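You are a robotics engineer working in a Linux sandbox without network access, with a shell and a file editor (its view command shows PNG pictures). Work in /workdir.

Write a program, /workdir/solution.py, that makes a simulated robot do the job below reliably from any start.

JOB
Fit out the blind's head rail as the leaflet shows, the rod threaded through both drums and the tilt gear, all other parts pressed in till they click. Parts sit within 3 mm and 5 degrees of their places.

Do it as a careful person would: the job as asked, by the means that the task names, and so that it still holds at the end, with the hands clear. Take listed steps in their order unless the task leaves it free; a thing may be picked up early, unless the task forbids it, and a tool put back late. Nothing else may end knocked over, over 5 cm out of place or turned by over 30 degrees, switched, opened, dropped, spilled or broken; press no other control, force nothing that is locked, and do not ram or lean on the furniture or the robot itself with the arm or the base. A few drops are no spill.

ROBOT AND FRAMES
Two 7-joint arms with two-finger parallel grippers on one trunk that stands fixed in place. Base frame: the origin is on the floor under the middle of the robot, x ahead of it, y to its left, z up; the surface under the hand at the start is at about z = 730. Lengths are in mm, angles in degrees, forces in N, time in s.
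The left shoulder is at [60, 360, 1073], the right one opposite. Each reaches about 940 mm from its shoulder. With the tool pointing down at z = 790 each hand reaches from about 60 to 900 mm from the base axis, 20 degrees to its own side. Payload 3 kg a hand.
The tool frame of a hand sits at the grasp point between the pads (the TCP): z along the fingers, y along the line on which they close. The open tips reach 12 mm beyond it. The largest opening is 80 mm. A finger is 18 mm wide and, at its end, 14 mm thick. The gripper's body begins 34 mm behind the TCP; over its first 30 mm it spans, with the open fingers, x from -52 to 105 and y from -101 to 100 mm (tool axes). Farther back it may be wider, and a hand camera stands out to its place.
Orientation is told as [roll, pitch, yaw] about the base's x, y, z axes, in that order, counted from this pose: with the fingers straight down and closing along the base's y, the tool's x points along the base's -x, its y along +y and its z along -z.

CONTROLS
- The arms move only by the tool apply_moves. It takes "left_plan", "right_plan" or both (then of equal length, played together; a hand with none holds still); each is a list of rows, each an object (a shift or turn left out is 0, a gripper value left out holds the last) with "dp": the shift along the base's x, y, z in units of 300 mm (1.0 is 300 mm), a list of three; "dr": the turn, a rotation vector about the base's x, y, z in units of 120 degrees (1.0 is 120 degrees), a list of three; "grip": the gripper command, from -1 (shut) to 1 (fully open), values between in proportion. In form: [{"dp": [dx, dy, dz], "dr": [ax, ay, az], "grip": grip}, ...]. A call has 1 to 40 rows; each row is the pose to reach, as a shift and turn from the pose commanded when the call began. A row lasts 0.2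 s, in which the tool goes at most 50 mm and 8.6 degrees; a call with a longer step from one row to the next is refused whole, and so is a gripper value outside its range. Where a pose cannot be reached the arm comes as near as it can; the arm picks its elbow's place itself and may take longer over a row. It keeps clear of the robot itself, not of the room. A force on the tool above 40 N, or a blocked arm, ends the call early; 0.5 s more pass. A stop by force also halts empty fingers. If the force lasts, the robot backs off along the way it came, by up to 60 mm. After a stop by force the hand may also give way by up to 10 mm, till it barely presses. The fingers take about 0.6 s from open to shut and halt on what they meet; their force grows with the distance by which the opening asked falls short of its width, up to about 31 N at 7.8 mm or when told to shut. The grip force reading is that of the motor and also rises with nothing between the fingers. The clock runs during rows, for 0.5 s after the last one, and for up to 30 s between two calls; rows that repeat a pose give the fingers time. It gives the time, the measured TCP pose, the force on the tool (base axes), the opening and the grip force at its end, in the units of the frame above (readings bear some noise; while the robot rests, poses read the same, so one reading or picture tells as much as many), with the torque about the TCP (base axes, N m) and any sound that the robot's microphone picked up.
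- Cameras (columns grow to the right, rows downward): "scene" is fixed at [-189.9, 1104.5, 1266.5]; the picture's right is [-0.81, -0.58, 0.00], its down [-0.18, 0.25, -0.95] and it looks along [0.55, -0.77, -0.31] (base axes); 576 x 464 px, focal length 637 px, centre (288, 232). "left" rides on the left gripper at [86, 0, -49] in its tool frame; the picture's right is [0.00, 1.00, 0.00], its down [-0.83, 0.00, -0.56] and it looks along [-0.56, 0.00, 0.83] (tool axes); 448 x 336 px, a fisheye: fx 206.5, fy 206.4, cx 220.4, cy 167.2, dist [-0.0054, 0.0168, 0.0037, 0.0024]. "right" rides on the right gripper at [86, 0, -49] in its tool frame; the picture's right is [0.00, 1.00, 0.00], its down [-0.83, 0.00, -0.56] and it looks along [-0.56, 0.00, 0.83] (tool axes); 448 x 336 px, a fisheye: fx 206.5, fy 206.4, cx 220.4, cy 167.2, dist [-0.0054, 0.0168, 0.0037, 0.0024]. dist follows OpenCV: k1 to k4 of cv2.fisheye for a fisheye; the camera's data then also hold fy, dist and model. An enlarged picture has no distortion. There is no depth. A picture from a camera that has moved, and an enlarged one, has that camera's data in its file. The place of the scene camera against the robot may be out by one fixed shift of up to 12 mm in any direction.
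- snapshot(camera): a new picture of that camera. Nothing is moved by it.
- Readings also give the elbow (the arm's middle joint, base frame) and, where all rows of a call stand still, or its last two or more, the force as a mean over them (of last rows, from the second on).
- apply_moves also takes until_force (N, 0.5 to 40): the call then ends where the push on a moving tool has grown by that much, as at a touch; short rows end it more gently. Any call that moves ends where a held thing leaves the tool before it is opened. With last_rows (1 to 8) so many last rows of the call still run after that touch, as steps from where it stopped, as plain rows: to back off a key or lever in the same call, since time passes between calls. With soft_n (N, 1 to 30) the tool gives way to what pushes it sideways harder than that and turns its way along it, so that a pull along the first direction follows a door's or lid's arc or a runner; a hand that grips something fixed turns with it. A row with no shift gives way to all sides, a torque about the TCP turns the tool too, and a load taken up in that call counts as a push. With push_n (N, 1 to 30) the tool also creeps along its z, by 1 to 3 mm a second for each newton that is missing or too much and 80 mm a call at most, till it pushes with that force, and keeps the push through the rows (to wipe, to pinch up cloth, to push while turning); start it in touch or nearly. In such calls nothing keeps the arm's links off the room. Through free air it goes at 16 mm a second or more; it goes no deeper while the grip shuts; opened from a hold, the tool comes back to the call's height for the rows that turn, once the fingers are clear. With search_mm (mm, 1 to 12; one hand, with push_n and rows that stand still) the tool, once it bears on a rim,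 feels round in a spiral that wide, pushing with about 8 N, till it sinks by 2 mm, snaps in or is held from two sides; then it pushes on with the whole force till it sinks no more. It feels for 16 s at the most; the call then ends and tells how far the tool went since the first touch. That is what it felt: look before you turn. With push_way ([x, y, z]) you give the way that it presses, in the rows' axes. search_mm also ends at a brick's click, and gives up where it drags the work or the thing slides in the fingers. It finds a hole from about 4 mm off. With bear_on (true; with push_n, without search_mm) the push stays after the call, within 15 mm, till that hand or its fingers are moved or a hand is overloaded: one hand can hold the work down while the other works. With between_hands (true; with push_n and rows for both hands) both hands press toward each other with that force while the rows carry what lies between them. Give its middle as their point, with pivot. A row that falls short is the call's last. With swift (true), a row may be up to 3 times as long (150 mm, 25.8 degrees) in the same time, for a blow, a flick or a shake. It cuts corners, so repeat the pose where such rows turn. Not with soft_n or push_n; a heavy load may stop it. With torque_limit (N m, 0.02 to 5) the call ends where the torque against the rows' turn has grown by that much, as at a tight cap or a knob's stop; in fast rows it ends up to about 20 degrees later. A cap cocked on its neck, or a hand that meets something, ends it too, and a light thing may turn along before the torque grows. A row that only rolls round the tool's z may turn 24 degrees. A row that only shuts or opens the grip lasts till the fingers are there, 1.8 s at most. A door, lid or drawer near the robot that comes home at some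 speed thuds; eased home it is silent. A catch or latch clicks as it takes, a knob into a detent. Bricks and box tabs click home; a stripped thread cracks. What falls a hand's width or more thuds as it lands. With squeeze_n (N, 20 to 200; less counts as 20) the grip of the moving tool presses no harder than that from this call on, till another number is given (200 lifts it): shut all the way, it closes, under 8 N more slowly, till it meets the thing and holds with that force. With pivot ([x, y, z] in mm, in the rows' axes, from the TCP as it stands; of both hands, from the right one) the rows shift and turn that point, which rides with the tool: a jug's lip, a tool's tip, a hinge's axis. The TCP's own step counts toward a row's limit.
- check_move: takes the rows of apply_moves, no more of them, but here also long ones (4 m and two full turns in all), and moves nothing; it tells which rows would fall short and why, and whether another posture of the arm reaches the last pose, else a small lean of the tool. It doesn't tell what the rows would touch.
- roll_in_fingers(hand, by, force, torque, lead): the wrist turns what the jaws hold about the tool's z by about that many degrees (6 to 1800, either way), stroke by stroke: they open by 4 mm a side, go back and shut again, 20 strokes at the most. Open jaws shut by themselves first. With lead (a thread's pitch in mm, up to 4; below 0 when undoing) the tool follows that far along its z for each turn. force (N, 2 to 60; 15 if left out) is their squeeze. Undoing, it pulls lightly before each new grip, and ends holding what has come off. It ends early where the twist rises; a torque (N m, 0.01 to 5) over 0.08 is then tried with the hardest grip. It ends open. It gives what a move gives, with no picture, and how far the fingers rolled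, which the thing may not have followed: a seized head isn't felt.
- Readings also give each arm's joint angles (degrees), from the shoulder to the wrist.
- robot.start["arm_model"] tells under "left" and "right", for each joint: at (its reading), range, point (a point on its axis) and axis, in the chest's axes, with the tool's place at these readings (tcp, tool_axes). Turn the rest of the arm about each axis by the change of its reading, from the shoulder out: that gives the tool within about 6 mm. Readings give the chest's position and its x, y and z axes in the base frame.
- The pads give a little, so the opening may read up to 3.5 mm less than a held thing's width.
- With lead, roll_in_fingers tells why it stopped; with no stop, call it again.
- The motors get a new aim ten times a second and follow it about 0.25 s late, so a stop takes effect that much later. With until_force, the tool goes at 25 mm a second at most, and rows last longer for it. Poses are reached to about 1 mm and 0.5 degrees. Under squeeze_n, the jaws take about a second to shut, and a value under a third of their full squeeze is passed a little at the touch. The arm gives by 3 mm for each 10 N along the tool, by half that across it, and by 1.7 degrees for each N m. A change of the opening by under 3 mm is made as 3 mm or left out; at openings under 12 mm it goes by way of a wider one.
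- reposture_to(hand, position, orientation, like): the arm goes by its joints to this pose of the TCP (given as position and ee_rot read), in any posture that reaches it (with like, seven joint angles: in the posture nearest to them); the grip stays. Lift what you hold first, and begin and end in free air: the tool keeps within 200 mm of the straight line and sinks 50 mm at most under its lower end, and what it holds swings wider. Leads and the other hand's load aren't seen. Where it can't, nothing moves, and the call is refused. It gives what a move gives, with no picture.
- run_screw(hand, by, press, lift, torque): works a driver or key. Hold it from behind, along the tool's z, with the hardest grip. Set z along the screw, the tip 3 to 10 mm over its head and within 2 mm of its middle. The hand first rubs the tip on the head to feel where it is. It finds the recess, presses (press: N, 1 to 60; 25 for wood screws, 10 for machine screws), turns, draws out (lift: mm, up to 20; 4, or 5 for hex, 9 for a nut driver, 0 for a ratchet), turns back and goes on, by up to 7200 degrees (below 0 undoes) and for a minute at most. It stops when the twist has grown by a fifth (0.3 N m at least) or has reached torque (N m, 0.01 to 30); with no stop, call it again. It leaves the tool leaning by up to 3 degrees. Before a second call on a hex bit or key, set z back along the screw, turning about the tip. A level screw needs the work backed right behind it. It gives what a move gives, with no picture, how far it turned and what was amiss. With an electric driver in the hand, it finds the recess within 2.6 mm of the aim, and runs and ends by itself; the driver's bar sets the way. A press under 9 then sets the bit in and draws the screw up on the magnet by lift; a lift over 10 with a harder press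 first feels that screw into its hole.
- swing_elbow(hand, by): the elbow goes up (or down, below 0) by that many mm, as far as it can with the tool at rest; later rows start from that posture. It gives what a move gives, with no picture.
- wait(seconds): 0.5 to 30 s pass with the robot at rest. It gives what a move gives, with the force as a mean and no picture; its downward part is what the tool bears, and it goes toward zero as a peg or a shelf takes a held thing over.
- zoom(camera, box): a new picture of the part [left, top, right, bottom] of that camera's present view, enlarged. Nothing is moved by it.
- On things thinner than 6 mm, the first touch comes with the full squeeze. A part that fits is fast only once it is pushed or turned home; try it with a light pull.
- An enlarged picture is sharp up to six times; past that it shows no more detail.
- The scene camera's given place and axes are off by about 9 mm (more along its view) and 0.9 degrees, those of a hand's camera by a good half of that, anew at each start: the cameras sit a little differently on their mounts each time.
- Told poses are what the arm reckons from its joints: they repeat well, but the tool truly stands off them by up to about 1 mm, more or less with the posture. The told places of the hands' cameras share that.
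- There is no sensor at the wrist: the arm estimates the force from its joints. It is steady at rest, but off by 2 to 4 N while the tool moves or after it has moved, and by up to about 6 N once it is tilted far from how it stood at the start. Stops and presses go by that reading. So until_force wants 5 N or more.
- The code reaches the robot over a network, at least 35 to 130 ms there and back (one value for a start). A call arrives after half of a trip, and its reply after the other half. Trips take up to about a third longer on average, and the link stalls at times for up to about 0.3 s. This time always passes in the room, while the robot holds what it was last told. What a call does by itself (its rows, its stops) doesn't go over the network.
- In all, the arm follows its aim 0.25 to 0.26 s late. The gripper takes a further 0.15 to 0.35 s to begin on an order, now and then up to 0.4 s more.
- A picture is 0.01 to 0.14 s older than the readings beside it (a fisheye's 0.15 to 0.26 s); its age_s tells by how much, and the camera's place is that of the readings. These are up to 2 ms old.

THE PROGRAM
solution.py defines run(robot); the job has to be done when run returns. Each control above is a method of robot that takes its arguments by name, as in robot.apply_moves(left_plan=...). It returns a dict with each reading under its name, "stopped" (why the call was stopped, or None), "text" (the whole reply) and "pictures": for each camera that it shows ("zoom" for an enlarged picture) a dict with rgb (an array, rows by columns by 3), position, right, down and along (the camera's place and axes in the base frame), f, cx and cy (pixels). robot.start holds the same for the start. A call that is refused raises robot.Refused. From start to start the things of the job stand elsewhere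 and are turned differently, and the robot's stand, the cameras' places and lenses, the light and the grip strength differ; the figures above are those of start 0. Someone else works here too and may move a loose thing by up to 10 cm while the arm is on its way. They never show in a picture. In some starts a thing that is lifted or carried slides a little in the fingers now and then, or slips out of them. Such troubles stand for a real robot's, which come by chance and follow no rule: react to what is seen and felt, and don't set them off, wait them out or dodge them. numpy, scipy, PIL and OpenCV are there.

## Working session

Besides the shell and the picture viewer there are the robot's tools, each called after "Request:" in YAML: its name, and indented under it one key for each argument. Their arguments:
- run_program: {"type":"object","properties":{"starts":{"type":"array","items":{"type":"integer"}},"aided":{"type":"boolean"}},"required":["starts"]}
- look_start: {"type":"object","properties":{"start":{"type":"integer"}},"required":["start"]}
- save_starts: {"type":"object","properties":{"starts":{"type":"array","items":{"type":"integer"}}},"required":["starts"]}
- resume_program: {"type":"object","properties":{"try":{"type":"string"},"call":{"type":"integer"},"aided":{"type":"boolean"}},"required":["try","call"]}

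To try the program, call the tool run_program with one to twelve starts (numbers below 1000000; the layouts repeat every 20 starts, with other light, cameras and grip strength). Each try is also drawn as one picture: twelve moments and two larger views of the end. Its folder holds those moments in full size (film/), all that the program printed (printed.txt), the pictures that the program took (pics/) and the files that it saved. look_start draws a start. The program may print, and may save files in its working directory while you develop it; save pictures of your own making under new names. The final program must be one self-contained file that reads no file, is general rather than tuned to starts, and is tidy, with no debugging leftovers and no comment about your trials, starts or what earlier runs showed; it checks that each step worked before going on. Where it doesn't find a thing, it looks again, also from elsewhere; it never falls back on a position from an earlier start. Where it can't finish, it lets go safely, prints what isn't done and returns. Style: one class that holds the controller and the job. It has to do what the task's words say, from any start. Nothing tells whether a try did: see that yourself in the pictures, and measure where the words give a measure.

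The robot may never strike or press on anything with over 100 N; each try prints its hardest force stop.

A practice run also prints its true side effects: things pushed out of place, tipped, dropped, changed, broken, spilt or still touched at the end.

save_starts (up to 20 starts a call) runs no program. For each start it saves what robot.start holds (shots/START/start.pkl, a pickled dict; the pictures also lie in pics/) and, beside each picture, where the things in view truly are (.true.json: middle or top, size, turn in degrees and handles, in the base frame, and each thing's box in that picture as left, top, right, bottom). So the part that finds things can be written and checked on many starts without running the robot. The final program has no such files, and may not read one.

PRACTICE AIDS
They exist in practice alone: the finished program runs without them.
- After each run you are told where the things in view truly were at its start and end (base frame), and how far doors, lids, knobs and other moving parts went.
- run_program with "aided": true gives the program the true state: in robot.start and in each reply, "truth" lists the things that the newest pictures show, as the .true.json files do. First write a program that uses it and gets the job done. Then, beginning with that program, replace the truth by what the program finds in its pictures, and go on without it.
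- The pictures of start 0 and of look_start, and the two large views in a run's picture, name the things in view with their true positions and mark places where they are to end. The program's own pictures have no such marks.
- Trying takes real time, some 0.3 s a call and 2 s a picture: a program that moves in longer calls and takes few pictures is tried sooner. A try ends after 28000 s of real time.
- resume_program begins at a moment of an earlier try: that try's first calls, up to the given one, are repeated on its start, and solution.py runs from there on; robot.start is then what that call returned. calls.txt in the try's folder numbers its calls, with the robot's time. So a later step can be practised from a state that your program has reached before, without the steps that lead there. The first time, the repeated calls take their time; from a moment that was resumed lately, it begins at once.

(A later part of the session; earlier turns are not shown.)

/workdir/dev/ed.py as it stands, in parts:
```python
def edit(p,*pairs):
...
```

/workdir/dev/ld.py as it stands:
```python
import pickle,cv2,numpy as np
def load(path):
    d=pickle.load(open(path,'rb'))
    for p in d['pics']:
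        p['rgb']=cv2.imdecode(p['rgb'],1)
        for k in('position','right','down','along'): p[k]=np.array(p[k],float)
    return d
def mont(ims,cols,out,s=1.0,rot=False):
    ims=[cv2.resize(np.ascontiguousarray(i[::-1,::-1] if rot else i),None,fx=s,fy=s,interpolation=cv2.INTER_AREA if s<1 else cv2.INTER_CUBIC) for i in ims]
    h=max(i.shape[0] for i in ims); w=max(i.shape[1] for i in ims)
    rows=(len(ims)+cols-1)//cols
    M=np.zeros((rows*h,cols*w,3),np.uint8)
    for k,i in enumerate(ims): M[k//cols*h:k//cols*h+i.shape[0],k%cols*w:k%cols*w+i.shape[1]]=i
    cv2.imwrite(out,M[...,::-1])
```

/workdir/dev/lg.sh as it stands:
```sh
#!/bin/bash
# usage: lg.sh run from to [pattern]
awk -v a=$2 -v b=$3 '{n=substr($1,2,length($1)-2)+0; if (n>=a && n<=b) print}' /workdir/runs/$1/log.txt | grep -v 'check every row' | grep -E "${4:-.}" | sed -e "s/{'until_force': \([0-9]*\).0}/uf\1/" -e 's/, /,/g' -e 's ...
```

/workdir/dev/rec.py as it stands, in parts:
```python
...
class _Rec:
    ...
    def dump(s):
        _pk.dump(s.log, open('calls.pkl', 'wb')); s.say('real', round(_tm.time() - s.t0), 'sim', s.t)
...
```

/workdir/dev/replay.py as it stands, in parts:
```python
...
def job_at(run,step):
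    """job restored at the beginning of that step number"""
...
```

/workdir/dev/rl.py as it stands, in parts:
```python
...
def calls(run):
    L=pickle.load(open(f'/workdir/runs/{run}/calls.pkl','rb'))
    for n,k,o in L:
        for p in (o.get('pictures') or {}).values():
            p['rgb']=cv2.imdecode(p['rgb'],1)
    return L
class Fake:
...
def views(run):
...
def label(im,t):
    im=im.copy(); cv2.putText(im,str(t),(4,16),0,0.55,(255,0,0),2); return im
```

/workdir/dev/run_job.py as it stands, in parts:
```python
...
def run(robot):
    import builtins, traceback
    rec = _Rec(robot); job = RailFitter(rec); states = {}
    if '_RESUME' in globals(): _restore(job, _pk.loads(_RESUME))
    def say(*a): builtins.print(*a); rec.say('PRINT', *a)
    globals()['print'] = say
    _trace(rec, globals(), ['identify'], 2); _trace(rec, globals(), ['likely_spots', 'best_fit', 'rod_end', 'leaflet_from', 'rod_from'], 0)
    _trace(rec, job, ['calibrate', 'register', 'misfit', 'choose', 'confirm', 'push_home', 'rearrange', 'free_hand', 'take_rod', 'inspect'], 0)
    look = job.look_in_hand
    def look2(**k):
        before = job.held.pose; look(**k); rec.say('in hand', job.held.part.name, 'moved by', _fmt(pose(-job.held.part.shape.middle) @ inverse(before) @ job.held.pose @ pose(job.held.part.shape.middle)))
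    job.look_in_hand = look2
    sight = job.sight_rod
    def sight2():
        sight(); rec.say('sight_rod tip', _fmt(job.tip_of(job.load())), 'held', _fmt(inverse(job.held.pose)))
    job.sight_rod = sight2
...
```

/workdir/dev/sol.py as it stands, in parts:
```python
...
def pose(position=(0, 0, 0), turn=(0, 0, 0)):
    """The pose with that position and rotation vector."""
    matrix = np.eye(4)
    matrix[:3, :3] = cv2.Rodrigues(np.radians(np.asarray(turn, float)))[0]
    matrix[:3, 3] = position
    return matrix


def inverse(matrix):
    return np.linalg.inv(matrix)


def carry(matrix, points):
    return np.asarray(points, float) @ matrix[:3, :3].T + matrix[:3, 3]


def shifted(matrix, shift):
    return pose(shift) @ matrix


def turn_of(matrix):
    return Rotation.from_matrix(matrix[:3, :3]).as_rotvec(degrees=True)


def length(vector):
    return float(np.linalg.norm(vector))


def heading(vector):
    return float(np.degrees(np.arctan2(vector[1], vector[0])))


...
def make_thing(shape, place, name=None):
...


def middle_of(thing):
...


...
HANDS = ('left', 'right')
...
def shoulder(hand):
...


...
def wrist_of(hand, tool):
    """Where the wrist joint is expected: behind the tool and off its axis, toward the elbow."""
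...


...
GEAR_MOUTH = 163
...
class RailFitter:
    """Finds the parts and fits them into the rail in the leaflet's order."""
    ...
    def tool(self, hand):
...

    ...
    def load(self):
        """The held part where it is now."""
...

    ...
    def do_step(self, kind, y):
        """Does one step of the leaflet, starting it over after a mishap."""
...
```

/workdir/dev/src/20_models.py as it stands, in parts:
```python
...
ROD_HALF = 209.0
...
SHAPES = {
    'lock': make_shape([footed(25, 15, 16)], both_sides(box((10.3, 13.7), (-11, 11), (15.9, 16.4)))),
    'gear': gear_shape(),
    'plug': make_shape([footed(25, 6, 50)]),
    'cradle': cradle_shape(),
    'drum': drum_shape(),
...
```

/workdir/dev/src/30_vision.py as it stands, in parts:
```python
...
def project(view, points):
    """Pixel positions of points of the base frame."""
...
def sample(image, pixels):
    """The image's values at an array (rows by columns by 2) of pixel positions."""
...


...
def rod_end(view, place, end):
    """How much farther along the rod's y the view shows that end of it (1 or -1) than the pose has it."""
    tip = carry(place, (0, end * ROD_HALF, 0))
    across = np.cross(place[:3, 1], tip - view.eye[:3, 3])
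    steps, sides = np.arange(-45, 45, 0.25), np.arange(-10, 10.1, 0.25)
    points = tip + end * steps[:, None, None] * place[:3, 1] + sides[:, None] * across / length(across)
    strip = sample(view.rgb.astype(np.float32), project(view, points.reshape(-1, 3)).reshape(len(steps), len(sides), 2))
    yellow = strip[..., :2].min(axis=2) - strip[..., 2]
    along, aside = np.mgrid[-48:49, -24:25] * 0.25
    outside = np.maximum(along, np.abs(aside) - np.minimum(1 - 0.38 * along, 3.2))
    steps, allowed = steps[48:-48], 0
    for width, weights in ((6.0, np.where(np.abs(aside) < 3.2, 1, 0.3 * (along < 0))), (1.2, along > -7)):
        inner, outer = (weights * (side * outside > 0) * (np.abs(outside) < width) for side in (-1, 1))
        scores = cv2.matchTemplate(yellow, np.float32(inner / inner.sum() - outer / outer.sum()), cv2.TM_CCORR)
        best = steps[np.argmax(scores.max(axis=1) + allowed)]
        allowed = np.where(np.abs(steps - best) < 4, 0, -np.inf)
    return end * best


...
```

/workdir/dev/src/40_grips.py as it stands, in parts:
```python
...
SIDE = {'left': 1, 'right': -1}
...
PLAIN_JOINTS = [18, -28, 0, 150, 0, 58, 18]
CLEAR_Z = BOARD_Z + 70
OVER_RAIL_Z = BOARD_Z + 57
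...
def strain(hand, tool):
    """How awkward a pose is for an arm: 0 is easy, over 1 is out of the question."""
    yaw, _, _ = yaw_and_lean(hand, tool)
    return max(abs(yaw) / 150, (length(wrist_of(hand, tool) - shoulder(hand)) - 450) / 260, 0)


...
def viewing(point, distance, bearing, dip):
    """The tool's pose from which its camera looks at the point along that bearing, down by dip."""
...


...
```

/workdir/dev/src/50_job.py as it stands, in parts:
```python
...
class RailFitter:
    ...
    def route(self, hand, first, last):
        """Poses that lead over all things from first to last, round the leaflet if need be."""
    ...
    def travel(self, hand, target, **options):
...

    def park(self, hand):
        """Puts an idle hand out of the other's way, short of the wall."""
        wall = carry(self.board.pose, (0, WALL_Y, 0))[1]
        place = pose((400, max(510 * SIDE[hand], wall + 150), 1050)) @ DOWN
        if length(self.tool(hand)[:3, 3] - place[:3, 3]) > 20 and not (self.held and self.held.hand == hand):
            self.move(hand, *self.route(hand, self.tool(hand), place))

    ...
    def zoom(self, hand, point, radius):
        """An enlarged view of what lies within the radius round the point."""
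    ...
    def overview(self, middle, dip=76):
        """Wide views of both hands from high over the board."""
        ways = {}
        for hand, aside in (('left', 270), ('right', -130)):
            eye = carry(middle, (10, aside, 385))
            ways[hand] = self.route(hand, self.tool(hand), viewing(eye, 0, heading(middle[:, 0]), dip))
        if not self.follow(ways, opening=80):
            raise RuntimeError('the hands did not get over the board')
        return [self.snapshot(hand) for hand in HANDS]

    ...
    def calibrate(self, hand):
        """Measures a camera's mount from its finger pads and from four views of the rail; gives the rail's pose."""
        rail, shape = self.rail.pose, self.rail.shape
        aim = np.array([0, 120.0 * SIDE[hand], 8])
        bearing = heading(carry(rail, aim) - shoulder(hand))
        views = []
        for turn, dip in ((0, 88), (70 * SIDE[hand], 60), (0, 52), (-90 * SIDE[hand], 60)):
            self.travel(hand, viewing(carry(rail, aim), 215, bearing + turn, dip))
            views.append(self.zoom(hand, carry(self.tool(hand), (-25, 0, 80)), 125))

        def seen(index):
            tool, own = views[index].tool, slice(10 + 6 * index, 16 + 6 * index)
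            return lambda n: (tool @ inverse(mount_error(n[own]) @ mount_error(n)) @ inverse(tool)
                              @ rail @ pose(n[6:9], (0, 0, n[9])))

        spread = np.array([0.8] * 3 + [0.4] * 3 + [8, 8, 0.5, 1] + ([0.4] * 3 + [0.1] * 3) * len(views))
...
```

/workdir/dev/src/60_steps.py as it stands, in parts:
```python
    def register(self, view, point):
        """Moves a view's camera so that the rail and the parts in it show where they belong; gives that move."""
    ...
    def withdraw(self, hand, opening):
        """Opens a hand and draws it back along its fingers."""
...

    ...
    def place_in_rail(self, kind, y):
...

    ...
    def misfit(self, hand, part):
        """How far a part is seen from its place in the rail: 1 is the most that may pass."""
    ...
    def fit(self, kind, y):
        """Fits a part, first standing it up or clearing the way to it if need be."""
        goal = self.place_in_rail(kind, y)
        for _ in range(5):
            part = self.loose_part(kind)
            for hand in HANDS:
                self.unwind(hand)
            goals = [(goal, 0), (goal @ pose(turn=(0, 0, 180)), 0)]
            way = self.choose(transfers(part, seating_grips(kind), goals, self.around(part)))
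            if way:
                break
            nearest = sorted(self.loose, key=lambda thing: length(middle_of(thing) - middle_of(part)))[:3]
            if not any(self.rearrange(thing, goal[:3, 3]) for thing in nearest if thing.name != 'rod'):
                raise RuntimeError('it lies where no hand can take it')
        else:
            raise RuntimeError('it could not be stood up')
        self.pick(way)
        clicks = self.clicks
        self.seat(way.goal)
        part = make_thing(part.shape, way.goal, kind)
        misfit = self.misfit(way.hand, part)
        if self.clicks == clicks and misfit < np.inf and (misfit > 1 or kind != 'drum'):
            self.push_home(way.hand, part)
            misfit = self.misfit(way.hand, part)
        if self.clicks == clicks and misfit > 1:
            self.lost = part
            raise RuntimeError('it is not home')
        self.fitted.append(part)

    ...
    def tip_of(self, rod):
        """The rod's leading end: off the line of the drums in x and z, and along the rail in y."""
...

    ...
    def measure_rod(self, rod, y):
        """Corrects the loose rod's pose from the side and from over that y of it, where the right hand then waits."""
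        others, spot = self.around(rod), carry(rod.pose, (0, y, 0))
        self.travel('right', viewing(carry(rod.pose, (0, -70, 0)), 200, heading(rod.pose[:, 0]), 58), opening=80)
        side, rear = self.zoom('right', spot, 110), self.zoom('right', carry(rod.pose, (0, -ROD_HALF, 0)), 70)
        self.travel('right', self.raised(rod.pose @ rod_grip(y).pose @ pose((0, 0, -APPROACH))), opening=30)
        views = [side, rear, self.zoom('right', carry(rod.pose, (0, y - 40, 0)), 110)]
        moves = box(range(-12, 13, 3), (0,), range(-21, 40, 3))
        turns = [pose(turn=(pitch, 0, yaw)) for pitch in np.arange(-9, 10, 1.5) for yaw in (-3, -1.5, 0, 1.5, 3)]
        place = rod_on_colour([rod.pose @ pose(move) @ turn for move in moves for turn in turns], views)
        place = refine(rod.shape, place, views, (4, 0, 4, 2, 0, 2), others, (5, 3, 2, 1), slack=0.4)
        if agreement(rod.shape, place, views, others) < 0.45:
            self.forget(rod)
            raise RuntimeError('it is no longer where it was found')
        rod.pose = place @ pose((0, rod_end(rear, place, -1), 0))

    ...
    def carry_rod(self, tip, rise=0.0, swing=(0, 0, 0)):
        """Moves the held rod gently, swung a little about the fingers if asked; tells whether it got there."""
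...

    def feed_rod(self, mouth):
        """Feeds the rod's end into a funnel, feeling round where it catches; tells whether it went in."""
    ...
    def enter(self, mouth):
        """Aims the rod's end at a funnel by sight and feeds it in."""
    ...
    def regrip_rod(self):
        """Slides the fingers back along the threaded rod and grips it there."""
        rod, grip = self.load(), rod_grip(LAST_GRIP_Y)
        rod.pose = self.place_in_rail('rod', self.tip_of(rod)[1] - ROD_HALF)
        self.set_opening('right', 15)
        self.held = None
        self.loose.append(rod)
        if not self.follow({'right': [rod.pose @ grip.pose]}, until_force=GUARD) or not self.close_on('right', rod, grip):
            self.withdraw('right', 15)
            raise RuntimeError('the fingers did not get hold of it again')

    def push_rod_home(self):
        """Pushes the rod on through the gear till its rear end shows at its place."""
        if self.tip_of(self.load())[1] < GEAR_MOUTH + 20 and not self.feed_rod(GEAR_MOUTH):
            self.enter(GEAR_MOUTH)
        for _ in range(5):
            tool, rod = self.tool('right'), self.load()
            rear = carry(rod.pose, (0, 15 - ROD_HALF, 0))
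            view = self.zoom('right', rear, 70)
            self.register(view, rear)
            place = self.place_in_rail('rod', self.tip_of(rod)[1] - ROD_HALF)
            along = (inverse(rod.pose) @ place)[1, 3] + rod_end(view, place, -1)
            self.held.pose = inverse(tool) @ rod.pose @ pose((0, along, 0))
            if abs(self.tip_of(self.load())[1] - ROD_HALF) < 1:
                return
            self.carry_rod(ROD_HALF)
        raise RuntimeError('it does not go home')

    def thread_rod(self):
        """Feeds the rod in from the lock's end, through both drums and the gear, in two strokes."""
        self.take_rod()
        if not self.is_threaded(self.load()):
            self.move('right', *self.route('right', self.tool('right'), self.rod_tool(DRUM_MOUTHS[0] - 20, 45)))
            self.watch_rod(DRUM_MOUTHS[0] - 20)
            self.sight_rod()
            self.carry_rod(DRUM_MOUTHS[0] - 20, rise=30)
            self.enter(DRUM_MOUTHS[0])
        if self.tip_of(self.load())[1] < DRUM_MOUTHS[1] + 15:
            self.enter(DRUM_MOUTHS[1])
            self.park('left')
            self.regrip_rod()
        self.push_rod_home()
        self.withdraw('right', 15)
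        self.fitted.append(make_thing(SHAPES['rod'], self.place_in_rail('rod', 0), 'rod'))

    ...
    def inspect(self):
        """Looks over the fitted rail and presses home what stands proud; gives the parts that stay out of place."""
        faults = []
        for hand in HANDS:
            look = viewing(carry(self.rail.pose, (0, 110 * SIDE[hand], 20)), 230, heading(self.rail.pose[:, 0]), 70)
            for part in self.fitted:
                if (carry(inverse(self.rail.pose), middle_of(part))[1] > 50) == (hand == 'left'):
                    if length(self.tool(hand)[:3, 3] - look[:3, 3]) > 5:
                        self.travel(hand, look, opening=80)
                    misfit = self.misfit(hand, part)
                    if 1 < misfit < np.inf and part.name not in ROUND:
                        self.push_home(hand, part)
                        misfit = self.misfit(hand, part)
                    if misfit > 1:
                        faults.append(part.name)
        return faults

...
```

```bash
cd /workdir && W=160 dev/lg.sh 013_start1 177 208 | grep -v 'register'; cd dev; cat > t13.py <<'E'
from rl import *
V,st,L=views('013_start1')
V2,_,_=views('013_start16'); print([i for i in V2 if 180<i<230])
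ids=[177,182,191,194,206,236]
print([i for i in V if 200<i<245])
mont([label(cv2.resize(V[i].rgb,(448,448)),i) for i in ids if i in V],3,'out/b.png')
E
python3 t13.py; W=160 ./lg.sh 013_start16 180 240 'rod_end|sight_rod|STEP|stopped'
```

```text
[177] rod_end -> -4.75 0.0s
[177] sight_rod tip [1.16,-142.53,42.66] held <[0.8,-24.6,9.0] [-127.2,127.2,0.2]>
[178] t390.5 R n4 p[389.9,-226.7,812.9] r[0.1,0.2,90.0] F[-0.5,0.1,-2.6] o5.8 uf12 
[179] t392.8 L n8 p[576.2,156.3,886.5] r[0.0,39.3,0.0] F[-1.4,-0.8,1.1] o79.8 
[180] t394.8 R n7 p[390.3,-227.9,783.2] r[-0.2,-0.4,90.0] F[0.0,-0.7,-1.5] o5.8 uf12 
[182] rod_end -> -0.75 0.0s
[182] sight_rod tip [-0.09,-141.25,1.18] held <[1.5,-24.0,9.7] [127.5,-127.0,0.0]>
[183] t397.6 R n4 p[392.1,-216.3,783.9] r[0.2,-0.1,90.5] F[0.2,-2.2,-0.5] o5.8 uf12 
[184] t398.6 R n2 p[391.0,-216.9,783.5] r[0.0,0.4,90.0] F[0.9,-1.8,-1.1] o5.8 
[185] t399.7 R n2 p[390.9,-215.8,783.5] r[-0.2,-0.3,90.0] F[1.2,-0.8,-1.0] o5.8 
[186] t400.7 R n2 p[391.5,-217.2,784.0] r[0.2,0.0,90.5] F[1.5,-2.1,-0.6] o5.8 
[187] t403.2 R n9 p[390.9,-179.8,783.1] r[0.0,0.0,90.1] F[-0.5,-1.0,-2.2] o5.8 uf12 
[188] t406.2 L n12 p[575.4,346.2,886.3] r[0.0,39.3,0.0] F[-0.7,-0.6,-0.1] o79.8 
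[189] t412.9 R n30 p[391.2,-36.2,783.4] r[0.0,0.0,90.1] F[1.9,0.0,0.2] o5.8 uf12 
[191] rod_end -> -3.75 0.0s
[191] sight_rod tip [0.84,46.87,-1.45] held <[0.7,-20.5,10.4] [-127.5,127.0,0.1]>
[192] t415.6 R n2 p[390.4,-33.6,785.2] r[0.0,0.0,90.0] F[2.6,-0.5,-0.2] o5.8 uf12 
[194] rod_end -> 4.75 0.0s
[194] sight_rod tip [0.38,54.26,1.08] held <[0.9,-25.2,10.9] [127.5,-126.9,0.2]>
[195] t418.4 R n3 p[390.9,-28.1,784.9] r[0.0,0.2,90.6] F[0.9,-1.1,-0.8] o5.8 uf12 
[196] t419.4 R n2 p[390.9,-28.1,784.5] r[0.0,0.2,90.1] F[1.1,-1.7,-1.1] o5.8 
[197] t420.5 R n2 p[390.8,-26.8,785.3] r[0.0,0.2,90.1] F[1.0,-1.8,-2.0] o5.8 
[198] t421.5 R n2 p[390.8,-28.0,784.7] r[0.0,0.2,90.1] F[0.0,-0.6,-2.6] o5.8 
[199] t424.0 R n9 p[390.2,9.2,784.7] r[-0.4,0.2,90.1] F[2.0,-2.5,-1.3] o5.8 uf12 
[200] t426.6 L n10 p[400.1,510.0,1049.8] r[0.2,-0.3,0.0] F[-1.8,-1.1,2.1] o79.8 
[201] t427.9 R n2 p[391.1,9.3,784.7] r[-0.4,0.2,90.1] F[0.5,-1.4,0.6] o14.8 
[202] t433.2 R n4 p[389.4,-103.6,781.4] r[0.2,-0.2,90.2] F[1.0,-0.3,0.4] o14.8 uf12 
[203] t434.7 R n2 p[389.4,-103.7,781.3] r[0.2,-0.1,90.1] F[1.4,-0.4,0.5] o5.8 
[204] t437.9 R n13 p[389.8,-47.5,781.0] r[0.1,0.1,89.9] F[0.7,-1.8,0.3] o5.8 uf12 
[205] t440.4 R n9 p[389.8,-10.8,781.1] r[0.1,0.1,89.9] F[0.1,-1.5,-1.1] o5.8 uf12 
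[206] rod_end -> 18.50 0.0s
[207] t442.4 R n2 p[389.6,-10.8,781.1] r[-0.4,-0.1,89.9] F[-0.6,-1.7,-1.3] o14.8 
[208] t444.3 R n6 p[389.5,-10.9,835.7] r[0.0,0.0,89.9] F[1.3,-0.9,-0.3] o14.8 
[208] STEP brace 0
[181, 183, 189, 190, 194, 195, 203, 204, 216, 218, 224, 229]
[206, 212, 217, 225, 231, 236, 242]
[183] rod_end -> 0.50 0.0s
[190] rod_end -> -1.00 0.0s
[190] sight_rod tip [-1.96,-140.7,44.67] held <[1.1,-26.1,7.6] [-127.3,127.0,0.3]>
[195] rod_end -> -1.25 0.0s
[195] sight_rod tip [-0.31,-141.35,0.02] held <[0.7,-25.0,7.1] [-126.9,126.8,0.9]>
[204] rod_end -> 0.50 0.0s
[204] sight_rod tip [0.77,50.11,0.48] held <[0.7,-25.1,7.8] [-127.2,126.7,0.7]>
[216] rod_end -> 0.75 0.0s
[218] rod_end -> -0.00 0.0s
[220] STEP brace 0
[234] t414.1 L n20 p[392.7,148.1,796.3] r[-0.1,0.2,-0.2] F[-1.7,1.5,0.2] o19.5 uf27 ['heard: snap'] stopped in row 13 (left hand): force changed by as much as w
[237] STEP plug -219
```

View /workdir/dev/out/b.png

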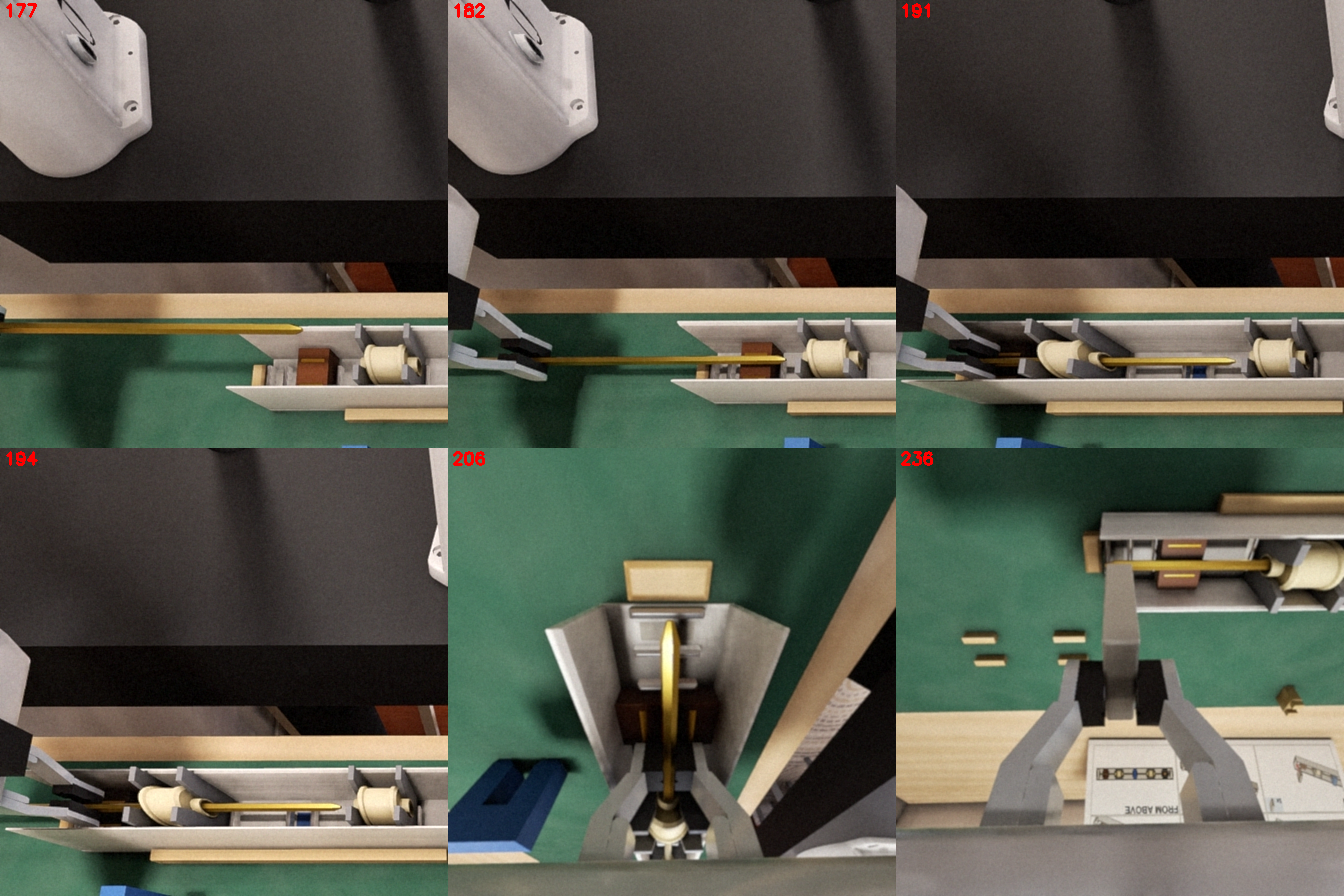

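```bash
cd /workdir/dev && cat > t11.py <<'E'
from replay import *
cases=pickle.load(open('out/rodends.pkl','rb'))
have={c[0] for c in cases}
orig=sol.rod_end
for run in sys.argv[1:]:
    if run in have: continue
    job=job_at(run,7)
    def spy(view,place,end):
        r=orig(view,place,end); cases.append((run,job.robot.i,{k:v for k,v in vars(view).items() if k!='colours'},place,end,r)); return r
    sol.rod_end=spy
    try: job.do_step('rod',0)
    except Done as e: print('done',e)
print(len(cases))
pickle.dump(cases,open('out/rodends.pkl','wb'))
E
python3 t11.py 013_start1 013_start16; cat > t12.py <<'E'
from rl import *
C=pickle.load(open('out/rodends.pkl','rb'))
def rod_end2(view, place, end):
    tip = carry(place, (0, end * ROD_HALF, 0))
    across = np.cross(place[:3, 1], tip - view.eye[:3, 3])
    steps, sides = np.arange(-45, 45, 0.25), np.arange(-10, 10.1, 0.25)
    points = tip + end * steps[:, None, None] * place[:3, 1] + sides[:, None] * across / length(across)
    strip = sample(view.rgb.astype(np.float32), project(view, points.reshape(-1, 3)).reshape(len(steps), len(sides), 2))
    yellow = strip[..., :2].min(axis=2) - strip[..., 2]
    return strip,yellow
ims=[]
for r,i,w,p,e,x in C[27:]:
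    v=SimpleNamespace(colours={},**w)
    strip,yellow=rod_end2(v,p,e)
    im=np.hstack([strip,np.dstack([np.clip(yellow*1.5+40,0,255)]*3)]).astype(np.uint8)[:300].copy()
    k=int(180+4*e*x); cv2.line(im,(60,k),(100,k),(0,0,255),1)
    ims.append(label(im,f'{i}'))
    if i==206: print(yellow[60:220:10,22:60:3].astype(int))
mont(ims,6,'out/a.png',1.3)
E
python3 t12.py
```

```text
39
[[  2   4  16  51  83  91  96  92  80  62  56  43  17]
 [  2   2  13  54  93 105 105 103  87  62  58  41  10]
 [  0   2  15  55  97 106 107 105  89  65  56  41  12]
 [  7   8  18  55  96 110 108 104  89  67  55  34  11]
 [  8   8  20  61  96 103 103  99  85  65  57  40  17]
 [  7   6  21  61  92  93  88  79  70  62  58  46  17]
 [  7   7  17  55  75  71  64  52  47  51  60  47  15]
 [  8   7  18  47  61  53  45  31  27  43  62  48  16]
 [  5   5  13  36  47  45  35  25  31  52  62  39  13]
 [  8   9  17  40  45  36  27  18  33  55  60  41  15]
 [ 11  11  15  43  61  53  45  34  41  57  57  28   7]
 [ 14  12  12  16  43  83  98  89  70  55  26   7   5]
 [ 10  11   8   9  11  34  85  89  54  18   8   5   4]
 [  4   5   4   6   6   8   8   8   6   9   8   9   7]
 [  8   7  10   9   8   7   9  10   6  11   9   7   9]
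 [ 46  44  46  48  44  43  44  44  44  46  43  45  45]]
```

View /workdir/dev/out/a.png

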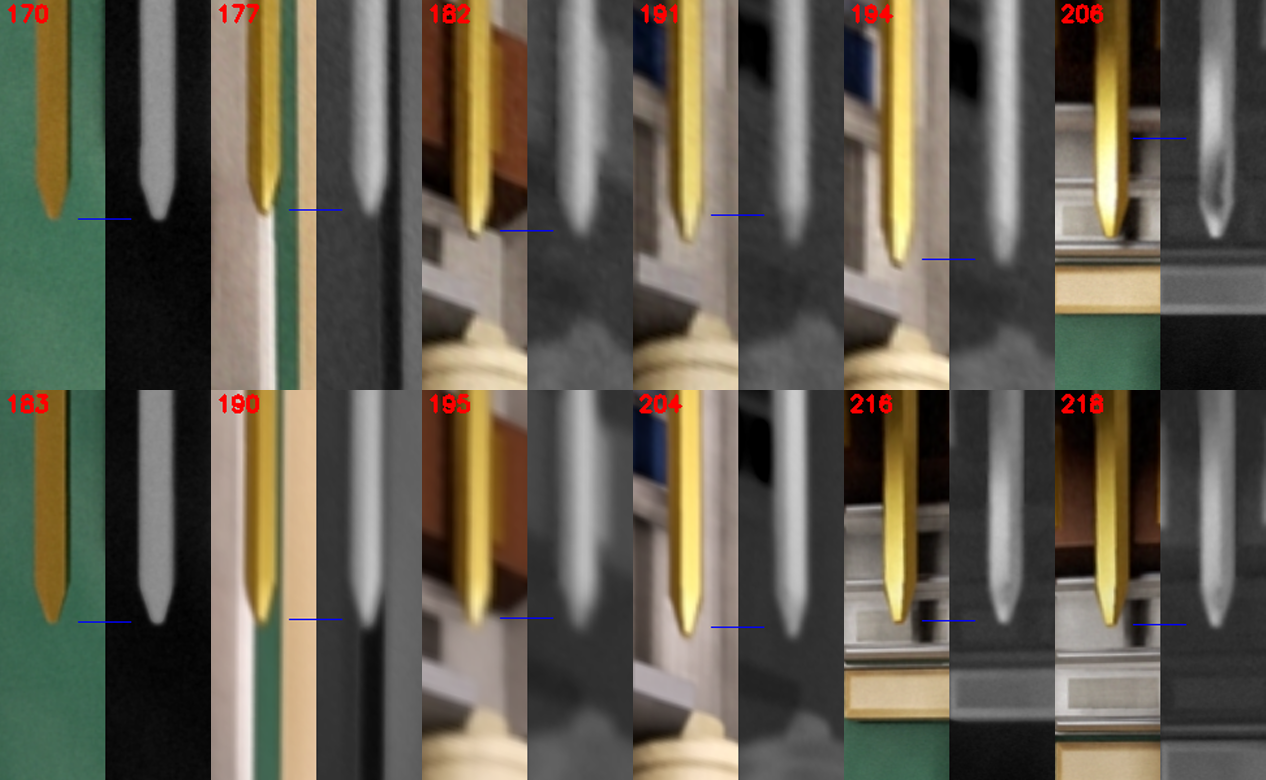

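```bash
cd /workdir/dev && cat > t12.py <<'E'
from rl import *
C=pickle.load(open('out/rodends.pkl','rb'))
def rod_end2(view, place, end):
    tip = carry(place, (0, end * ROD_HALF, 0))
    across = np.cross(place[:3, 1], tip - view.eye[:3, 3])
    steps, sides = np.arange(-45, 45, 0.25), np.arange(-10, 10.1, 0.25)
    points = tip + end * steps[:, None, None] * place[:3, 1] + sides[:, None] * across / length(across)
    strip = sample(view.rgb.astype(np.float32), project(view, points.reshape(-1, 3)).reshape(len(steps), len(sides), 2))
    yellow = strip[..., :2].min(axis=2) - strip[..., 2]
    yellow = np.clip(yellow - np.median(yellow[:, np.abs(sides) > 5], axis=1, keepdims=True), 0, 35)
    along, aside = np.mgrid[-48:49, -24:25] * 0.25
    outside = np.maximum(along, np.abs(aside) - np.minimum(1 - 0.38 * along, 3.2))
    steps, allowed = steps[48:-48], 0
    for width, weights in ((12.0, np.abs(aside) < 3.2), (1.2, along > -7)):
        inner, outer = (weights * (side * outside > 0) * (np.abs(outside) < width) for side in (-1, 1))
        scores = cv2.matchTemplate(yellow, np.float32(inner / inner.sum() - outer / outer.sum()), cv2.TM_CCORR)
        best = steps[np.argmax(scores.max(axis=1) + allowed)]
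        if width>2: s=scores.max(axis=1); m=(s.max(),s[np.abs(steps-best)>9].max())
        allowed = np.where(np.abs(steps - best) < 3, 0, -np.inf)
    return end * best, strip, m
ims=[]
for r,i,w,p,e,x in C:
    v=SimpleNamespace(colours={},**w)
    x,strip,m=rod_end2(v,p,e)
    im=strip.astype(np.uint8)[100:270].copy()
    k=int(80+4*e*x); cv2.line(im,(48,k),(80,k),(0,0,255),1)
    ims.append(label(im,f'{m[0]:.0f}/{m[1]:.0f}'))
    print(i,round((inverse(v.tool)@p@pose((0,x+e*ROD_HALF,0)))[0,3],1),end='; ')
mont(ims,14,'out/a.png',1.2)
E
python3 t12.py; cat > t13.py <<'E'
from rl import *
rows=[]
for run in ('012_start2','012_start7','013_start0','013_start13','013_start16','013_start1'):
    L=pickle.load(open(f'/workdir/runs/{run}/calls.pkl','rb')); job=RailFitter(Fake(L[0][2]))
    for n,k,o in L:
        if n=='apply_moves' and 'refused' not in o:
            job.readings=o
            for h in HANDS:
                if h+'_plan' in k: rows.append((length(wrist_of(h,job.tool(h))-shoulder(h)),o[h+'_joint angles'][3],abs(o[h+'_joint angles'][4])))
R=np.array(rows); print()
for a in range(180,330,15):
    m=(R[:,0]>=a)&(R[:,0]<a+15)
    if m.any(): print(a,m.sum(),R[m,1].min(),R[m,1].max(),R[m,2].max())
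E
python3 t13.py
```

```text
166 -23.4; 173 101.8; 178 75.6; 184 71.7; 192 66.3; 194 66.5; 194 -21.6; 201 98.1; 206 74.0; 212 71.4; 220 66.3; 222 66.9; 224 61.0; 226 66.9; 235 -25.3; 240 74.3; 242 74.3; 244 74.3; 246 73.8; 255 -25.5; 260 74.8; 262 74.5; 264 74.6; 266 74.4; 275 -25.5; 280 74.3; 282 74.1; 170 -23.2; 177 98.6; 182 73.7; 191 70.5; 194 72.6; 206 72.0; 183 -22.7; 190 103.3; 195 73.2; 204 72.4; 216 71.0; 218 70.7; 
180 2 173.6 173.8 53.0
195 11 165.2 173.8 93.6
210 10 163.8 170.5 92.2
225 6 161.8 171.5 85.4
240 148 159.5 168.9 86.4
255 21 163.0 166.1 46.9
270 39 153.7 163.8 82.1
285 16 151.9 160.6 82.5
300 35 149.6 158.1 79.6
315 41 148.1 155.7 77.8
```

View /workdir/dev/out/a.png

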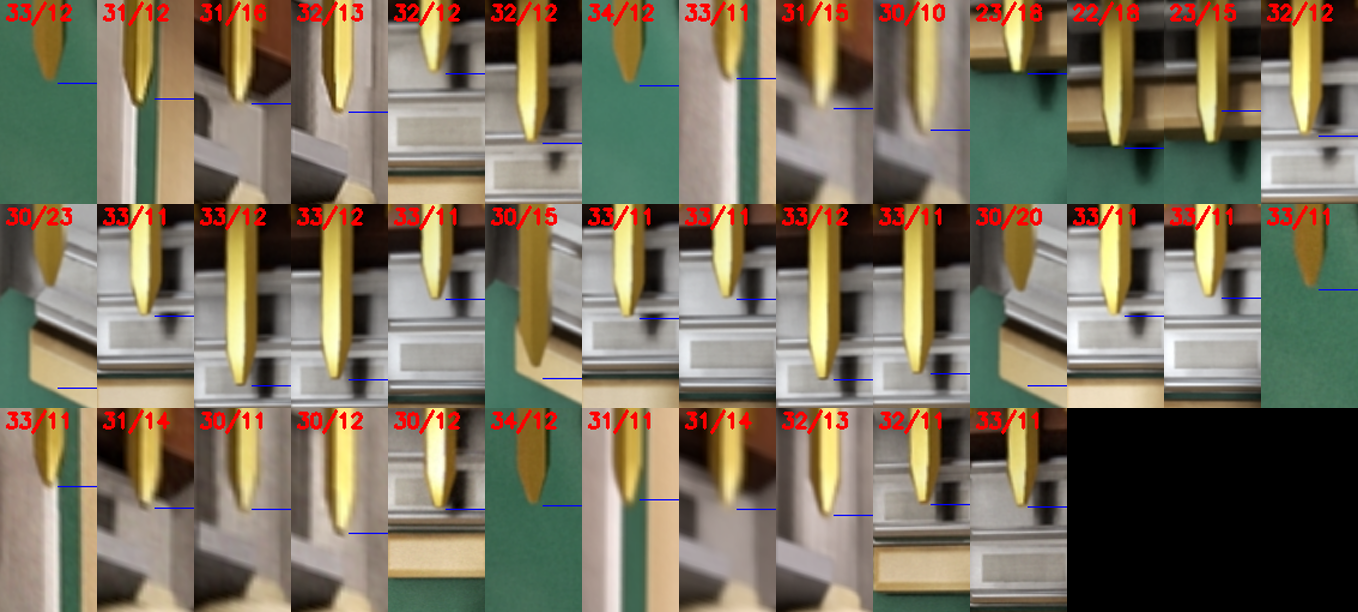

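```bash
cd /workdir/dev && python3 - <<'E'
from ed import edit
edit('30_vision.py',
("""    along, aside = np.mgrid[-48:49, -24:25] * 0.25
""","""    yellow -= np.maximum(*(np.median(yellow[:, side * sides > 5], axis=1, keepdims=True) for side in (-1, 1)))
    along, aside = np.mgrid[-48:49, -24:25] * 0.25
"""),
("for width, weights in ((6.0, np.where(np.abs(aside) < 3.2, 1, 0.3 * (along < 0))), (1.2, along > -7)):",
 "for width, weights, ceiling in ((12.0, np.abs(aside) < 3.2, 35), (1.2, along > -7, 65)):"),
("""        scores = cv2.matchTemplate(yellow, np.float32(inner / inner.sum() - outer / outer.sum()), cv2.TM_CCORR)
""","""        kernel = np.float32(inner / inner.sum() - outer / outer.sum())
        scores = cv2.matchTemplate(np.clip(yellow, 0, ceiling), kernel, cv2.TM_CCORR)
"""),
("np.abs(steps - best) < 4, 0","np.abs(steps - best) < 3, 0"))
edit('40_grips.py',
("""    return max(abs(yaw) / 150, (length(wrist_of(hand, tool) - shoulder(hand)) - 450) / 260, 0)
""",'''    reach = wrist_of(hand, tool) - shoulder(hand)
    return max(abs(yaw) / 150, (length(reach) - 450) / 260, (ROOMY - length(reach[:2])) / 68, 0)


def eased(hand, tool):
    """The pose moved out till the wrist is not cramped against the shoulder."""
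    reach = (wrist_of(hand, tool) - shoulder(hand)) * (1, 1, 0)
    return shifted(tool, reach * max(ROOMY / length(reach) - 1, 0))
'''),
("CLEAR_Z = ","ROOMY = 255.0\nCLEAR_Z = "))
edit('50_job.py',
("""    def park(self, hand):""",'''    def look_at(self, hand, point, distance, bearing, dip):
        """Puts a hand's camera where it sees the point along that bearing, down by dip."""
        self.travel(hand, eased(hand, viewing(point, distance, bearing, dip)), opening=80)

    def park(self, hand):'''),
("self.travel(hand, viewing(carry(rail, aim), 215, bearing + turn, dip))","self.look_at(hand, carry(rail, aim), 215, bearing + turn, dip)"),
("((0, 88), (70 * SIDE[hand], 60), (0, 52), (-90 * SIDE[hand], 60))","((0, 90), (70 * SIDE[hand], 60), (0, 60), (-90 * SIDE[hand], 60))"),
("ways[hand] = self.route(hand, self.tool(hand), viewing(eye, 0, heading(middle[:, 0]), dip))","ways[hand] = self.route(hand, self.tool(hand), eased(hand, viewing(eye, 0, heading(middle[:, 0]), dip)))"))
edit('60_steps.py',
("self.travel('right', viewing(carry(rod.pose, (0, -70, 0)), 200, heading(rod.pose[:, 0]), 58), opening=80)",
 "self.look_at('right', carry(rod.pose, (0, -70, 0)), 200, heading(rod.pose[:, 0]), 58)"),
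(("    def push_rod_home(","    def thread_rod("),'''    def threaded_tip(self, expected):
        """Where along the rail the threaded rod's leading end is, by where the right camera sees its rear end."""
        place = self.place_in_rail('rod', expected - ROD_HALF)
        rear = carry(place, (0, 15 - ROD_HALF, 0))
        view = self.zoom('right', rear, 70)
        self.register(view, rear)
        return expected + rod_end(view, place, -1)

    def push_rod_home(self):
        """Pushes the rod on through the gear to its place and lets go of it."""
        if self.tip_of(self.load())[1] < GEAR_MOUTH + 20 and not self.feed_rod(GEAR_MOUTH):
            self.enter(GEAR_MOUTH)
        self.carry_rod(ROD_HALF - 6)
        for _ in range(4):
            expected = self.tip_of(self.load())[1]
            tip = self.threaded_tip(expected)
            self.held.pose = self.held.pose @ pose((0, tip - expected, 0))
            if abs(tip - ROD_HALF) < 1:
                break
            self.carry_rod(ROD_HALF)
        self.withdraw('right', 15)

'''),
("""        self.withdraw('right', 15)
        self.fitted.append(make_thing(SHAPES['rod'], self.place_in_rail('rod', 0), 'rod'))
""","""        self.look_at('right', self.place_in_rail('rod', -ROD_HALF)[:3, 3], 190, heading(self.rail.pose[:, 0]), 68)
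        off = self.threaded_tip(ROD_HALF) - ROD_HALF
        rod = make_thing(SHAPES['rod'], self.place_in_rail('rod', off), 'rod')
        if abs(off) > 2.2:
            self.loose.append(rod)
            raise RuntimeError('it is not home')
        self.fitted.append(rod)
"""),
(("        for hand in HANDS:\n            look = viewing","                    misfit = self.misfit(hand, part)\n                    if 1 <"),'''        for hand in HANDS:
            for part in self.fitted:
                if (carry(inverse(self.rail.pose), middle_of(part))[1] > 50) == (hand == 'left'):
                    self.look_at(hand, carry(self.rail.pose, (0, 110 * SIDE[hand], 20)), 230, heading(self.rail.pose[:, 0]), 70)
'''))
edit('50_job.py',
("""        self.travel(hand, eased(hand, viewing(point, distance, bearing, dip)), opening=80)
""","""        tool = eased(hand, viewing(point, distance, bearing, dip))
        if not np.allclose(self.tool(hand), tool, atol=1.5) or length(turn_of(inverse(tool) @ self.tool(hand))) > 2:
            self.travel(hand, tool, opening=80)
"""))
E
sed -i "s/'take_rod', 'inspect'\]/'take_rod', 'inspect', 'threaded_tip']/" run_job.py
cd /workdir && python3 dev/build.py dev/rec.py dev/run_job.py && cd dev && cat > t12.py <<'E'
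from rl import *
C=pickle.load(open('out/rodends.pkl','rb'))
for r,i,w,p,e,x in C:
    v=SimpleNamespace(colours={},**w)
    y=rod_end(v,p,e)
    print(i,y,round((inverse(v.tool)@p@pose((0,y+e*ROD_HALF,0)))[0,3],1),end='; ')
E
python3 t12.py; echo; timeout 550 python3 t10.py 0 2 6 13 17 18 | cut -c1-330
```

```text
166 3.25 -23.4; 173 -1.5 101.8; 178 0.25 75.6; 184 2.5 71.7; 192 5.25 65.8; 194 -9.25 66.0; 194 2.75 -21.6; 201 -5.75 98.1; 206 -0.25 74.0; 212 4.25 71.4; 220 13.5 57.5; 222 -2.0 58.1; 224 -0.5 58.5; 226 -7.75 66.4; 235 4.0 -25.3; 240 -2.75 73.8; 242 -17.25 73.8; 244 -16.0 73.8; 246 0.75 73.3; 255 -10.75 -25.5; 260 -3.25 74.3; 262 1.0 73.7; 264 -16.0 74.1; 266 -14.75 73.9; 275 3.0 -25.6; 280 -2.75 73.8; 282 1.0 73.6; 170 2.75 -23.2; 177 -6.25 98.6; 182 -0.5 73.7; 191 -1.5 70.5; 194 4.5 72.6; 206 -0.5 71.5; 183 0.25 -22.7; 190 -3.5 103.3; 195 -0.75 73.2; 204 0.75 72.4; 216 0.5 70.5; 218 -0.0 70.2; 
0 5s lock MOVE r(0,17)w50+10/l0,0/s0.6,0.0 to [-80.0, -190.0] tilt 0; lock r(0,22)w30+14/l0,0/s0.6,0.7; gear l(0,41)w34+14/l12,12/s0.2,0.3; plug l(0,52)w50+14/l0,0/s0.3,0.8
2 1s plug l(0,52)w50+14/l0,0/s0.2,0.7
6 1s plug l(0,52)w50+14/l0,0/s0.3,0.9
13 6s lock MOVE r(0,17)w50+10/l0,0/s0.5,0.1 to [-80.0, -190.0] tilt 0; lock r(0,22)w30+14/l0,0/s0.5,0.6; gear l(0,47)w34+10/l12,12/s0.3,0.3; plug l(0,52)w50+14/l0,0/s0.3,0.9
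17 8s plug MOVE l(0,28)w12+14/l0,0/s0.3,0.4 to [110.0, 280.0] tilt 0; plug l(0,52)w50+14/l0,0/s0.2,0.9
18 2s gear l(0,41)w34+14/l12,12/s0.4,0.3; plug l(0,52)w50+14/l0,0/s0.3,0.8
```

Request:
run_program:
  starts: [0,13,1,17]

```text
start 0: the program ran to its end; ended at 465 s after 277 calls; force stops 0; side effects: none; picture: runs/014_start0/film.png
truly, at the start (base frame, mm): tape drum middle [448.0, -68.0, 766.0], turned -90.0 degrees; tape drum middle [448.0, -153.0, 766.0], turned -90.0 degrees; tilt rod middle [541.0, 67.0, 769.0], turned -90.0 degrees; cord lock middle [409.0, -4.0, 756.0], turned -178.0 degrees; end plug middle [530.0, 407.0, 773.0], turned -90.0 degrees; drum cradle middle [512.0, 461.0, 769.0], turned 104.0 degrees; end plug middle [530.0, -273.0, 773.0], turned -90.0 degrees; drum cradle middle [448.0, 172.0, 769.0], turned -90.0 degrees; tilt gear middle [605.0, 361.0, 755.0], turned -136.0 degrees; centre brace middle [448.0, 87.0, 773.0], turned -90.0 degrees; teal work board middle [420.0, 67.0, 751.0], turned -90.0 degrees; head rail middle [340.0, 197.0, 768.0], turned -90.0 degrees; leaflet middle [788.0, 76.0, 863.0], turned -86.0 degrees
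truly, at the end (base frame, mm): tape drum middle [339.0, 294.0, 773.0], turned -90.0 degrees; tape drum middle [339.0, 104.0, 773.0], turned -90.0 degrees; tilt rod middle [339.0, 199.0, 773.0], turned -90.0 degrees; cord lock middle [339.0, 23.0, 759.0], turned -90.0 degrees; end plug middle [339.0, 418.0, 776.0], turned 90.0 degrees; drum cradle middle [339.0, 293.0, 773.0], turned 90.0 degrees; end plug middle [339.0, -20.0, 776.0], turned -90.0 degrees; drum cradle middle [339.0, 103.0, 773.0], turned -90.0 degrees; tilt gear middle [339.0, 378.0, 776.0], turned -90.0 degrees; centre brace middle [339.0, 198.0, 776.0], turned -90.0 degrees; head rail middle [339.0, 198.0, 768.0], turned -90.0 degrees
The head rail is fitted out.

start 13: the program ran to its end; ended at 496 s after 277 calls; force stops 0; side effects: none; picture: runs/014_start13/film.png
truly, at the start (base frame, mm): tape drum middle [448.0, -118.0, 766.0], turned -90.0 degrees; tape drum middle [448.0, -203.0, 766.0], turned -90.0 degrees; tilt rod middle [541.0, 17.0, 769.0], turned -90.0 degrees; cord lock middle [402.0, -20.0, 756.0], turned 10.0 degrees; end plug middle [530.0, 357.0, 773.0], turned -90.0 degrees; drum cradle middle [483.0, 409.0, 769.0], turned 51.0 degrees; end plug middle [530.0, -323.0, 773.0], turned -90.0 degrees; drum cradle middle [448.0, 190.0, 769.0], turned -118.0 degrees; tilt gear middle [507.0, 307.0, 773.0], turned 89.0 degrees; centre brace middle [448.0, 37.0, 773.0], turned -90.0 degrees; leaflet middle [771.0, 76.0, 863.0], turned -107.0 degrees; teal work board middle [420.0, 17.0, 751.0], turned -90.0 degrees; head rail middle [340.0, 147.0, 768.0], turned -90.0 degrees
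truly, at the end (base frame, mm): tape drum middle [341.0, 242.0, 773.0], turned 90.0 degrees; tape drum middle [341.0, 53.0, 773.0], turned -90.0 degrees; tilt rod middle [341.0, 147.0, 773.0], turned -90.0 degrees; cord lock middle [341.0, -28.0, 759.0], turned 90.0 degrees; end plug middle [341.0, 366.0, 776.0], turned 90.0 degrees; drum cradle middle [341.0, 242.0, 773.0], turned 90.0 degrees; end plug middle [341.0, -72.0, 776.0], turned -90.0 degrees; drum cradle middle [341.0, 52.0, 773.0], turned -90.0 degrees; tilt gear middle [341.0, 327.0, 776.0], turned 90.0 degrees; centre brace middle [341.0, 147.0, 776.0], turned -90.0 degrees
The head rail is fitted out.

start 1: the program ran to its end; ended at 521 s after 293 calls; force stops 0; side effects: none; picture: runs/014_start1/film.png
truly, at the start (base frame, mm): tape drum middle [498.0, -118.0, 766.0], turned -90.0 degrees; tape drum middle [498.0, -203.0, 766.0], turned -90.0 degrees; tilt rod middle [591.0, 17.0, 769.0], turned -90.0 degrees; cord lock middle [416.0, -216.0, 756.0], turned -59.0 degrees; end plug middle [580.0, 357.0, 773.0], turned -90.0 degrees; drum cradle middle [541.0, 441.0, 760.0], turned 10.0 degrees; end plug middle [580.0, -323.0, 773.0], turned -90.0 degrees; drum cradle middle [478.0, 112.0, 769.0], turned -99.0 degrees; tilt gear middle [569.0, 303.0, 773.0], turned 47.0 degrees; centre brace middle [498.0, 37.0, 773.0], turned -90.0 degrees; teal work board middle [470.0, 17.0, 751.0], turned -90.0 degrees; head rail middle [390.0, 147.0, 768.0], turned -90.0 degrees; leaflet middle [850.0, 87.0, 863.0], turned -92.0 degrees
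truly, at the end (base frame, mm): tape drum middle [390.0, 244.0, 773.0], turned -90.0 degrees; tape drum middle [390.0, 54.0, 773.0], turned -90.0 degrees; tilt rod middle [390.0, 148.0, 773.0], turned -90.0 degrees; cord lock middle [390.0, -27.0, 759.0], turned -90.0 degrees; end plug middle [390.0, 366.0, 776.0], turned -90.0 degrees; drum cradle middle [390.0, 243.0, 773.0], turned 90.0 degrees; end plug middle [390.0, -71.0, 776.0], turned -90.0 degrees; drum cradle middle [390.0, 53.0, 773.0], turned -90.0 degrees; tilt gear middle [390.0, 328.0, 776.0], turned 90.0 degrees; centre brace middle [390.0, 148.0, 776.0], turned -90.0 degrees
The head rail is fitted out.

start 17: the program ran to its end; ended at 524 s after 291 calls; force stops 0; side effects: none; picture: runs/014_start17/film.png
truly, at the start (base frame, mm): tape drum middle [448.0, -168.0, 766.0], turned -90.0 degrees; tape drum middle [448.0, -253.0, 766.0], turned -90.0 degrees; tilt rod middle [541.0, -33.0, 769.0], turned -90.0 degrees; cord lock middle [432.0, -92.0, 756.0], turned 28.0 degrees; end plug middle [530.0, 307.0, 773.0], turned -90.0 degrees; drum cradle middle [454.0, 311.0, 769.0], turned -55.0 degrees; end plug middle [530.0, -373.0, 773.0], turned -90.0 degrees; drum cradle middle [427.0, 165.0, 769.0], turned 140.0 degrees; tilt gear middle [566.0, 261.0, 773.0], turned 74.0 degrees; centre brace middle [448.0, -13.0, 773.0], turned -90.0 degrees; head rail middle [340.0, 97.0, 768.0], turned -90.0 degrees; leaflet middle [792.0, 15.0, 863.0], turned -71.0 degrees; teal work board middle [420.0, -33.0, 751.0], turned -90.0 degrees
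truly, at the end (base frame, mm): tape drum middle [339.0, 194.0, 773.0], turned 90.0 degrees; tape drum middle [340.0, 4.0, 773.0], turned -90.0 degrees; tilt rod middle [340.0, 98.0, 773.0], turned -90.0 degrees; cord lock middle [340.0, -77.0, 759.0], turned -90.0 degrees; end plug middle [339.0, 318.0, 776.0], turned -90.0 degrees; drum cradle middle [339.0, 193.0, 773.0], turned -90.0 degrees; end plug middle [340.0, -121.0, 776.0], turned -90.0 degrees; drum cradle middle [340.0, 3.0, 773.0], turned 90.0 degrees; tilt gear middle [339.0, 278.0, 776.0], turned 90.0 degrees; centre brace middle [340.0, 98.0, 776.0], turned -90.0 degrees
The head rail is fitted out.
```

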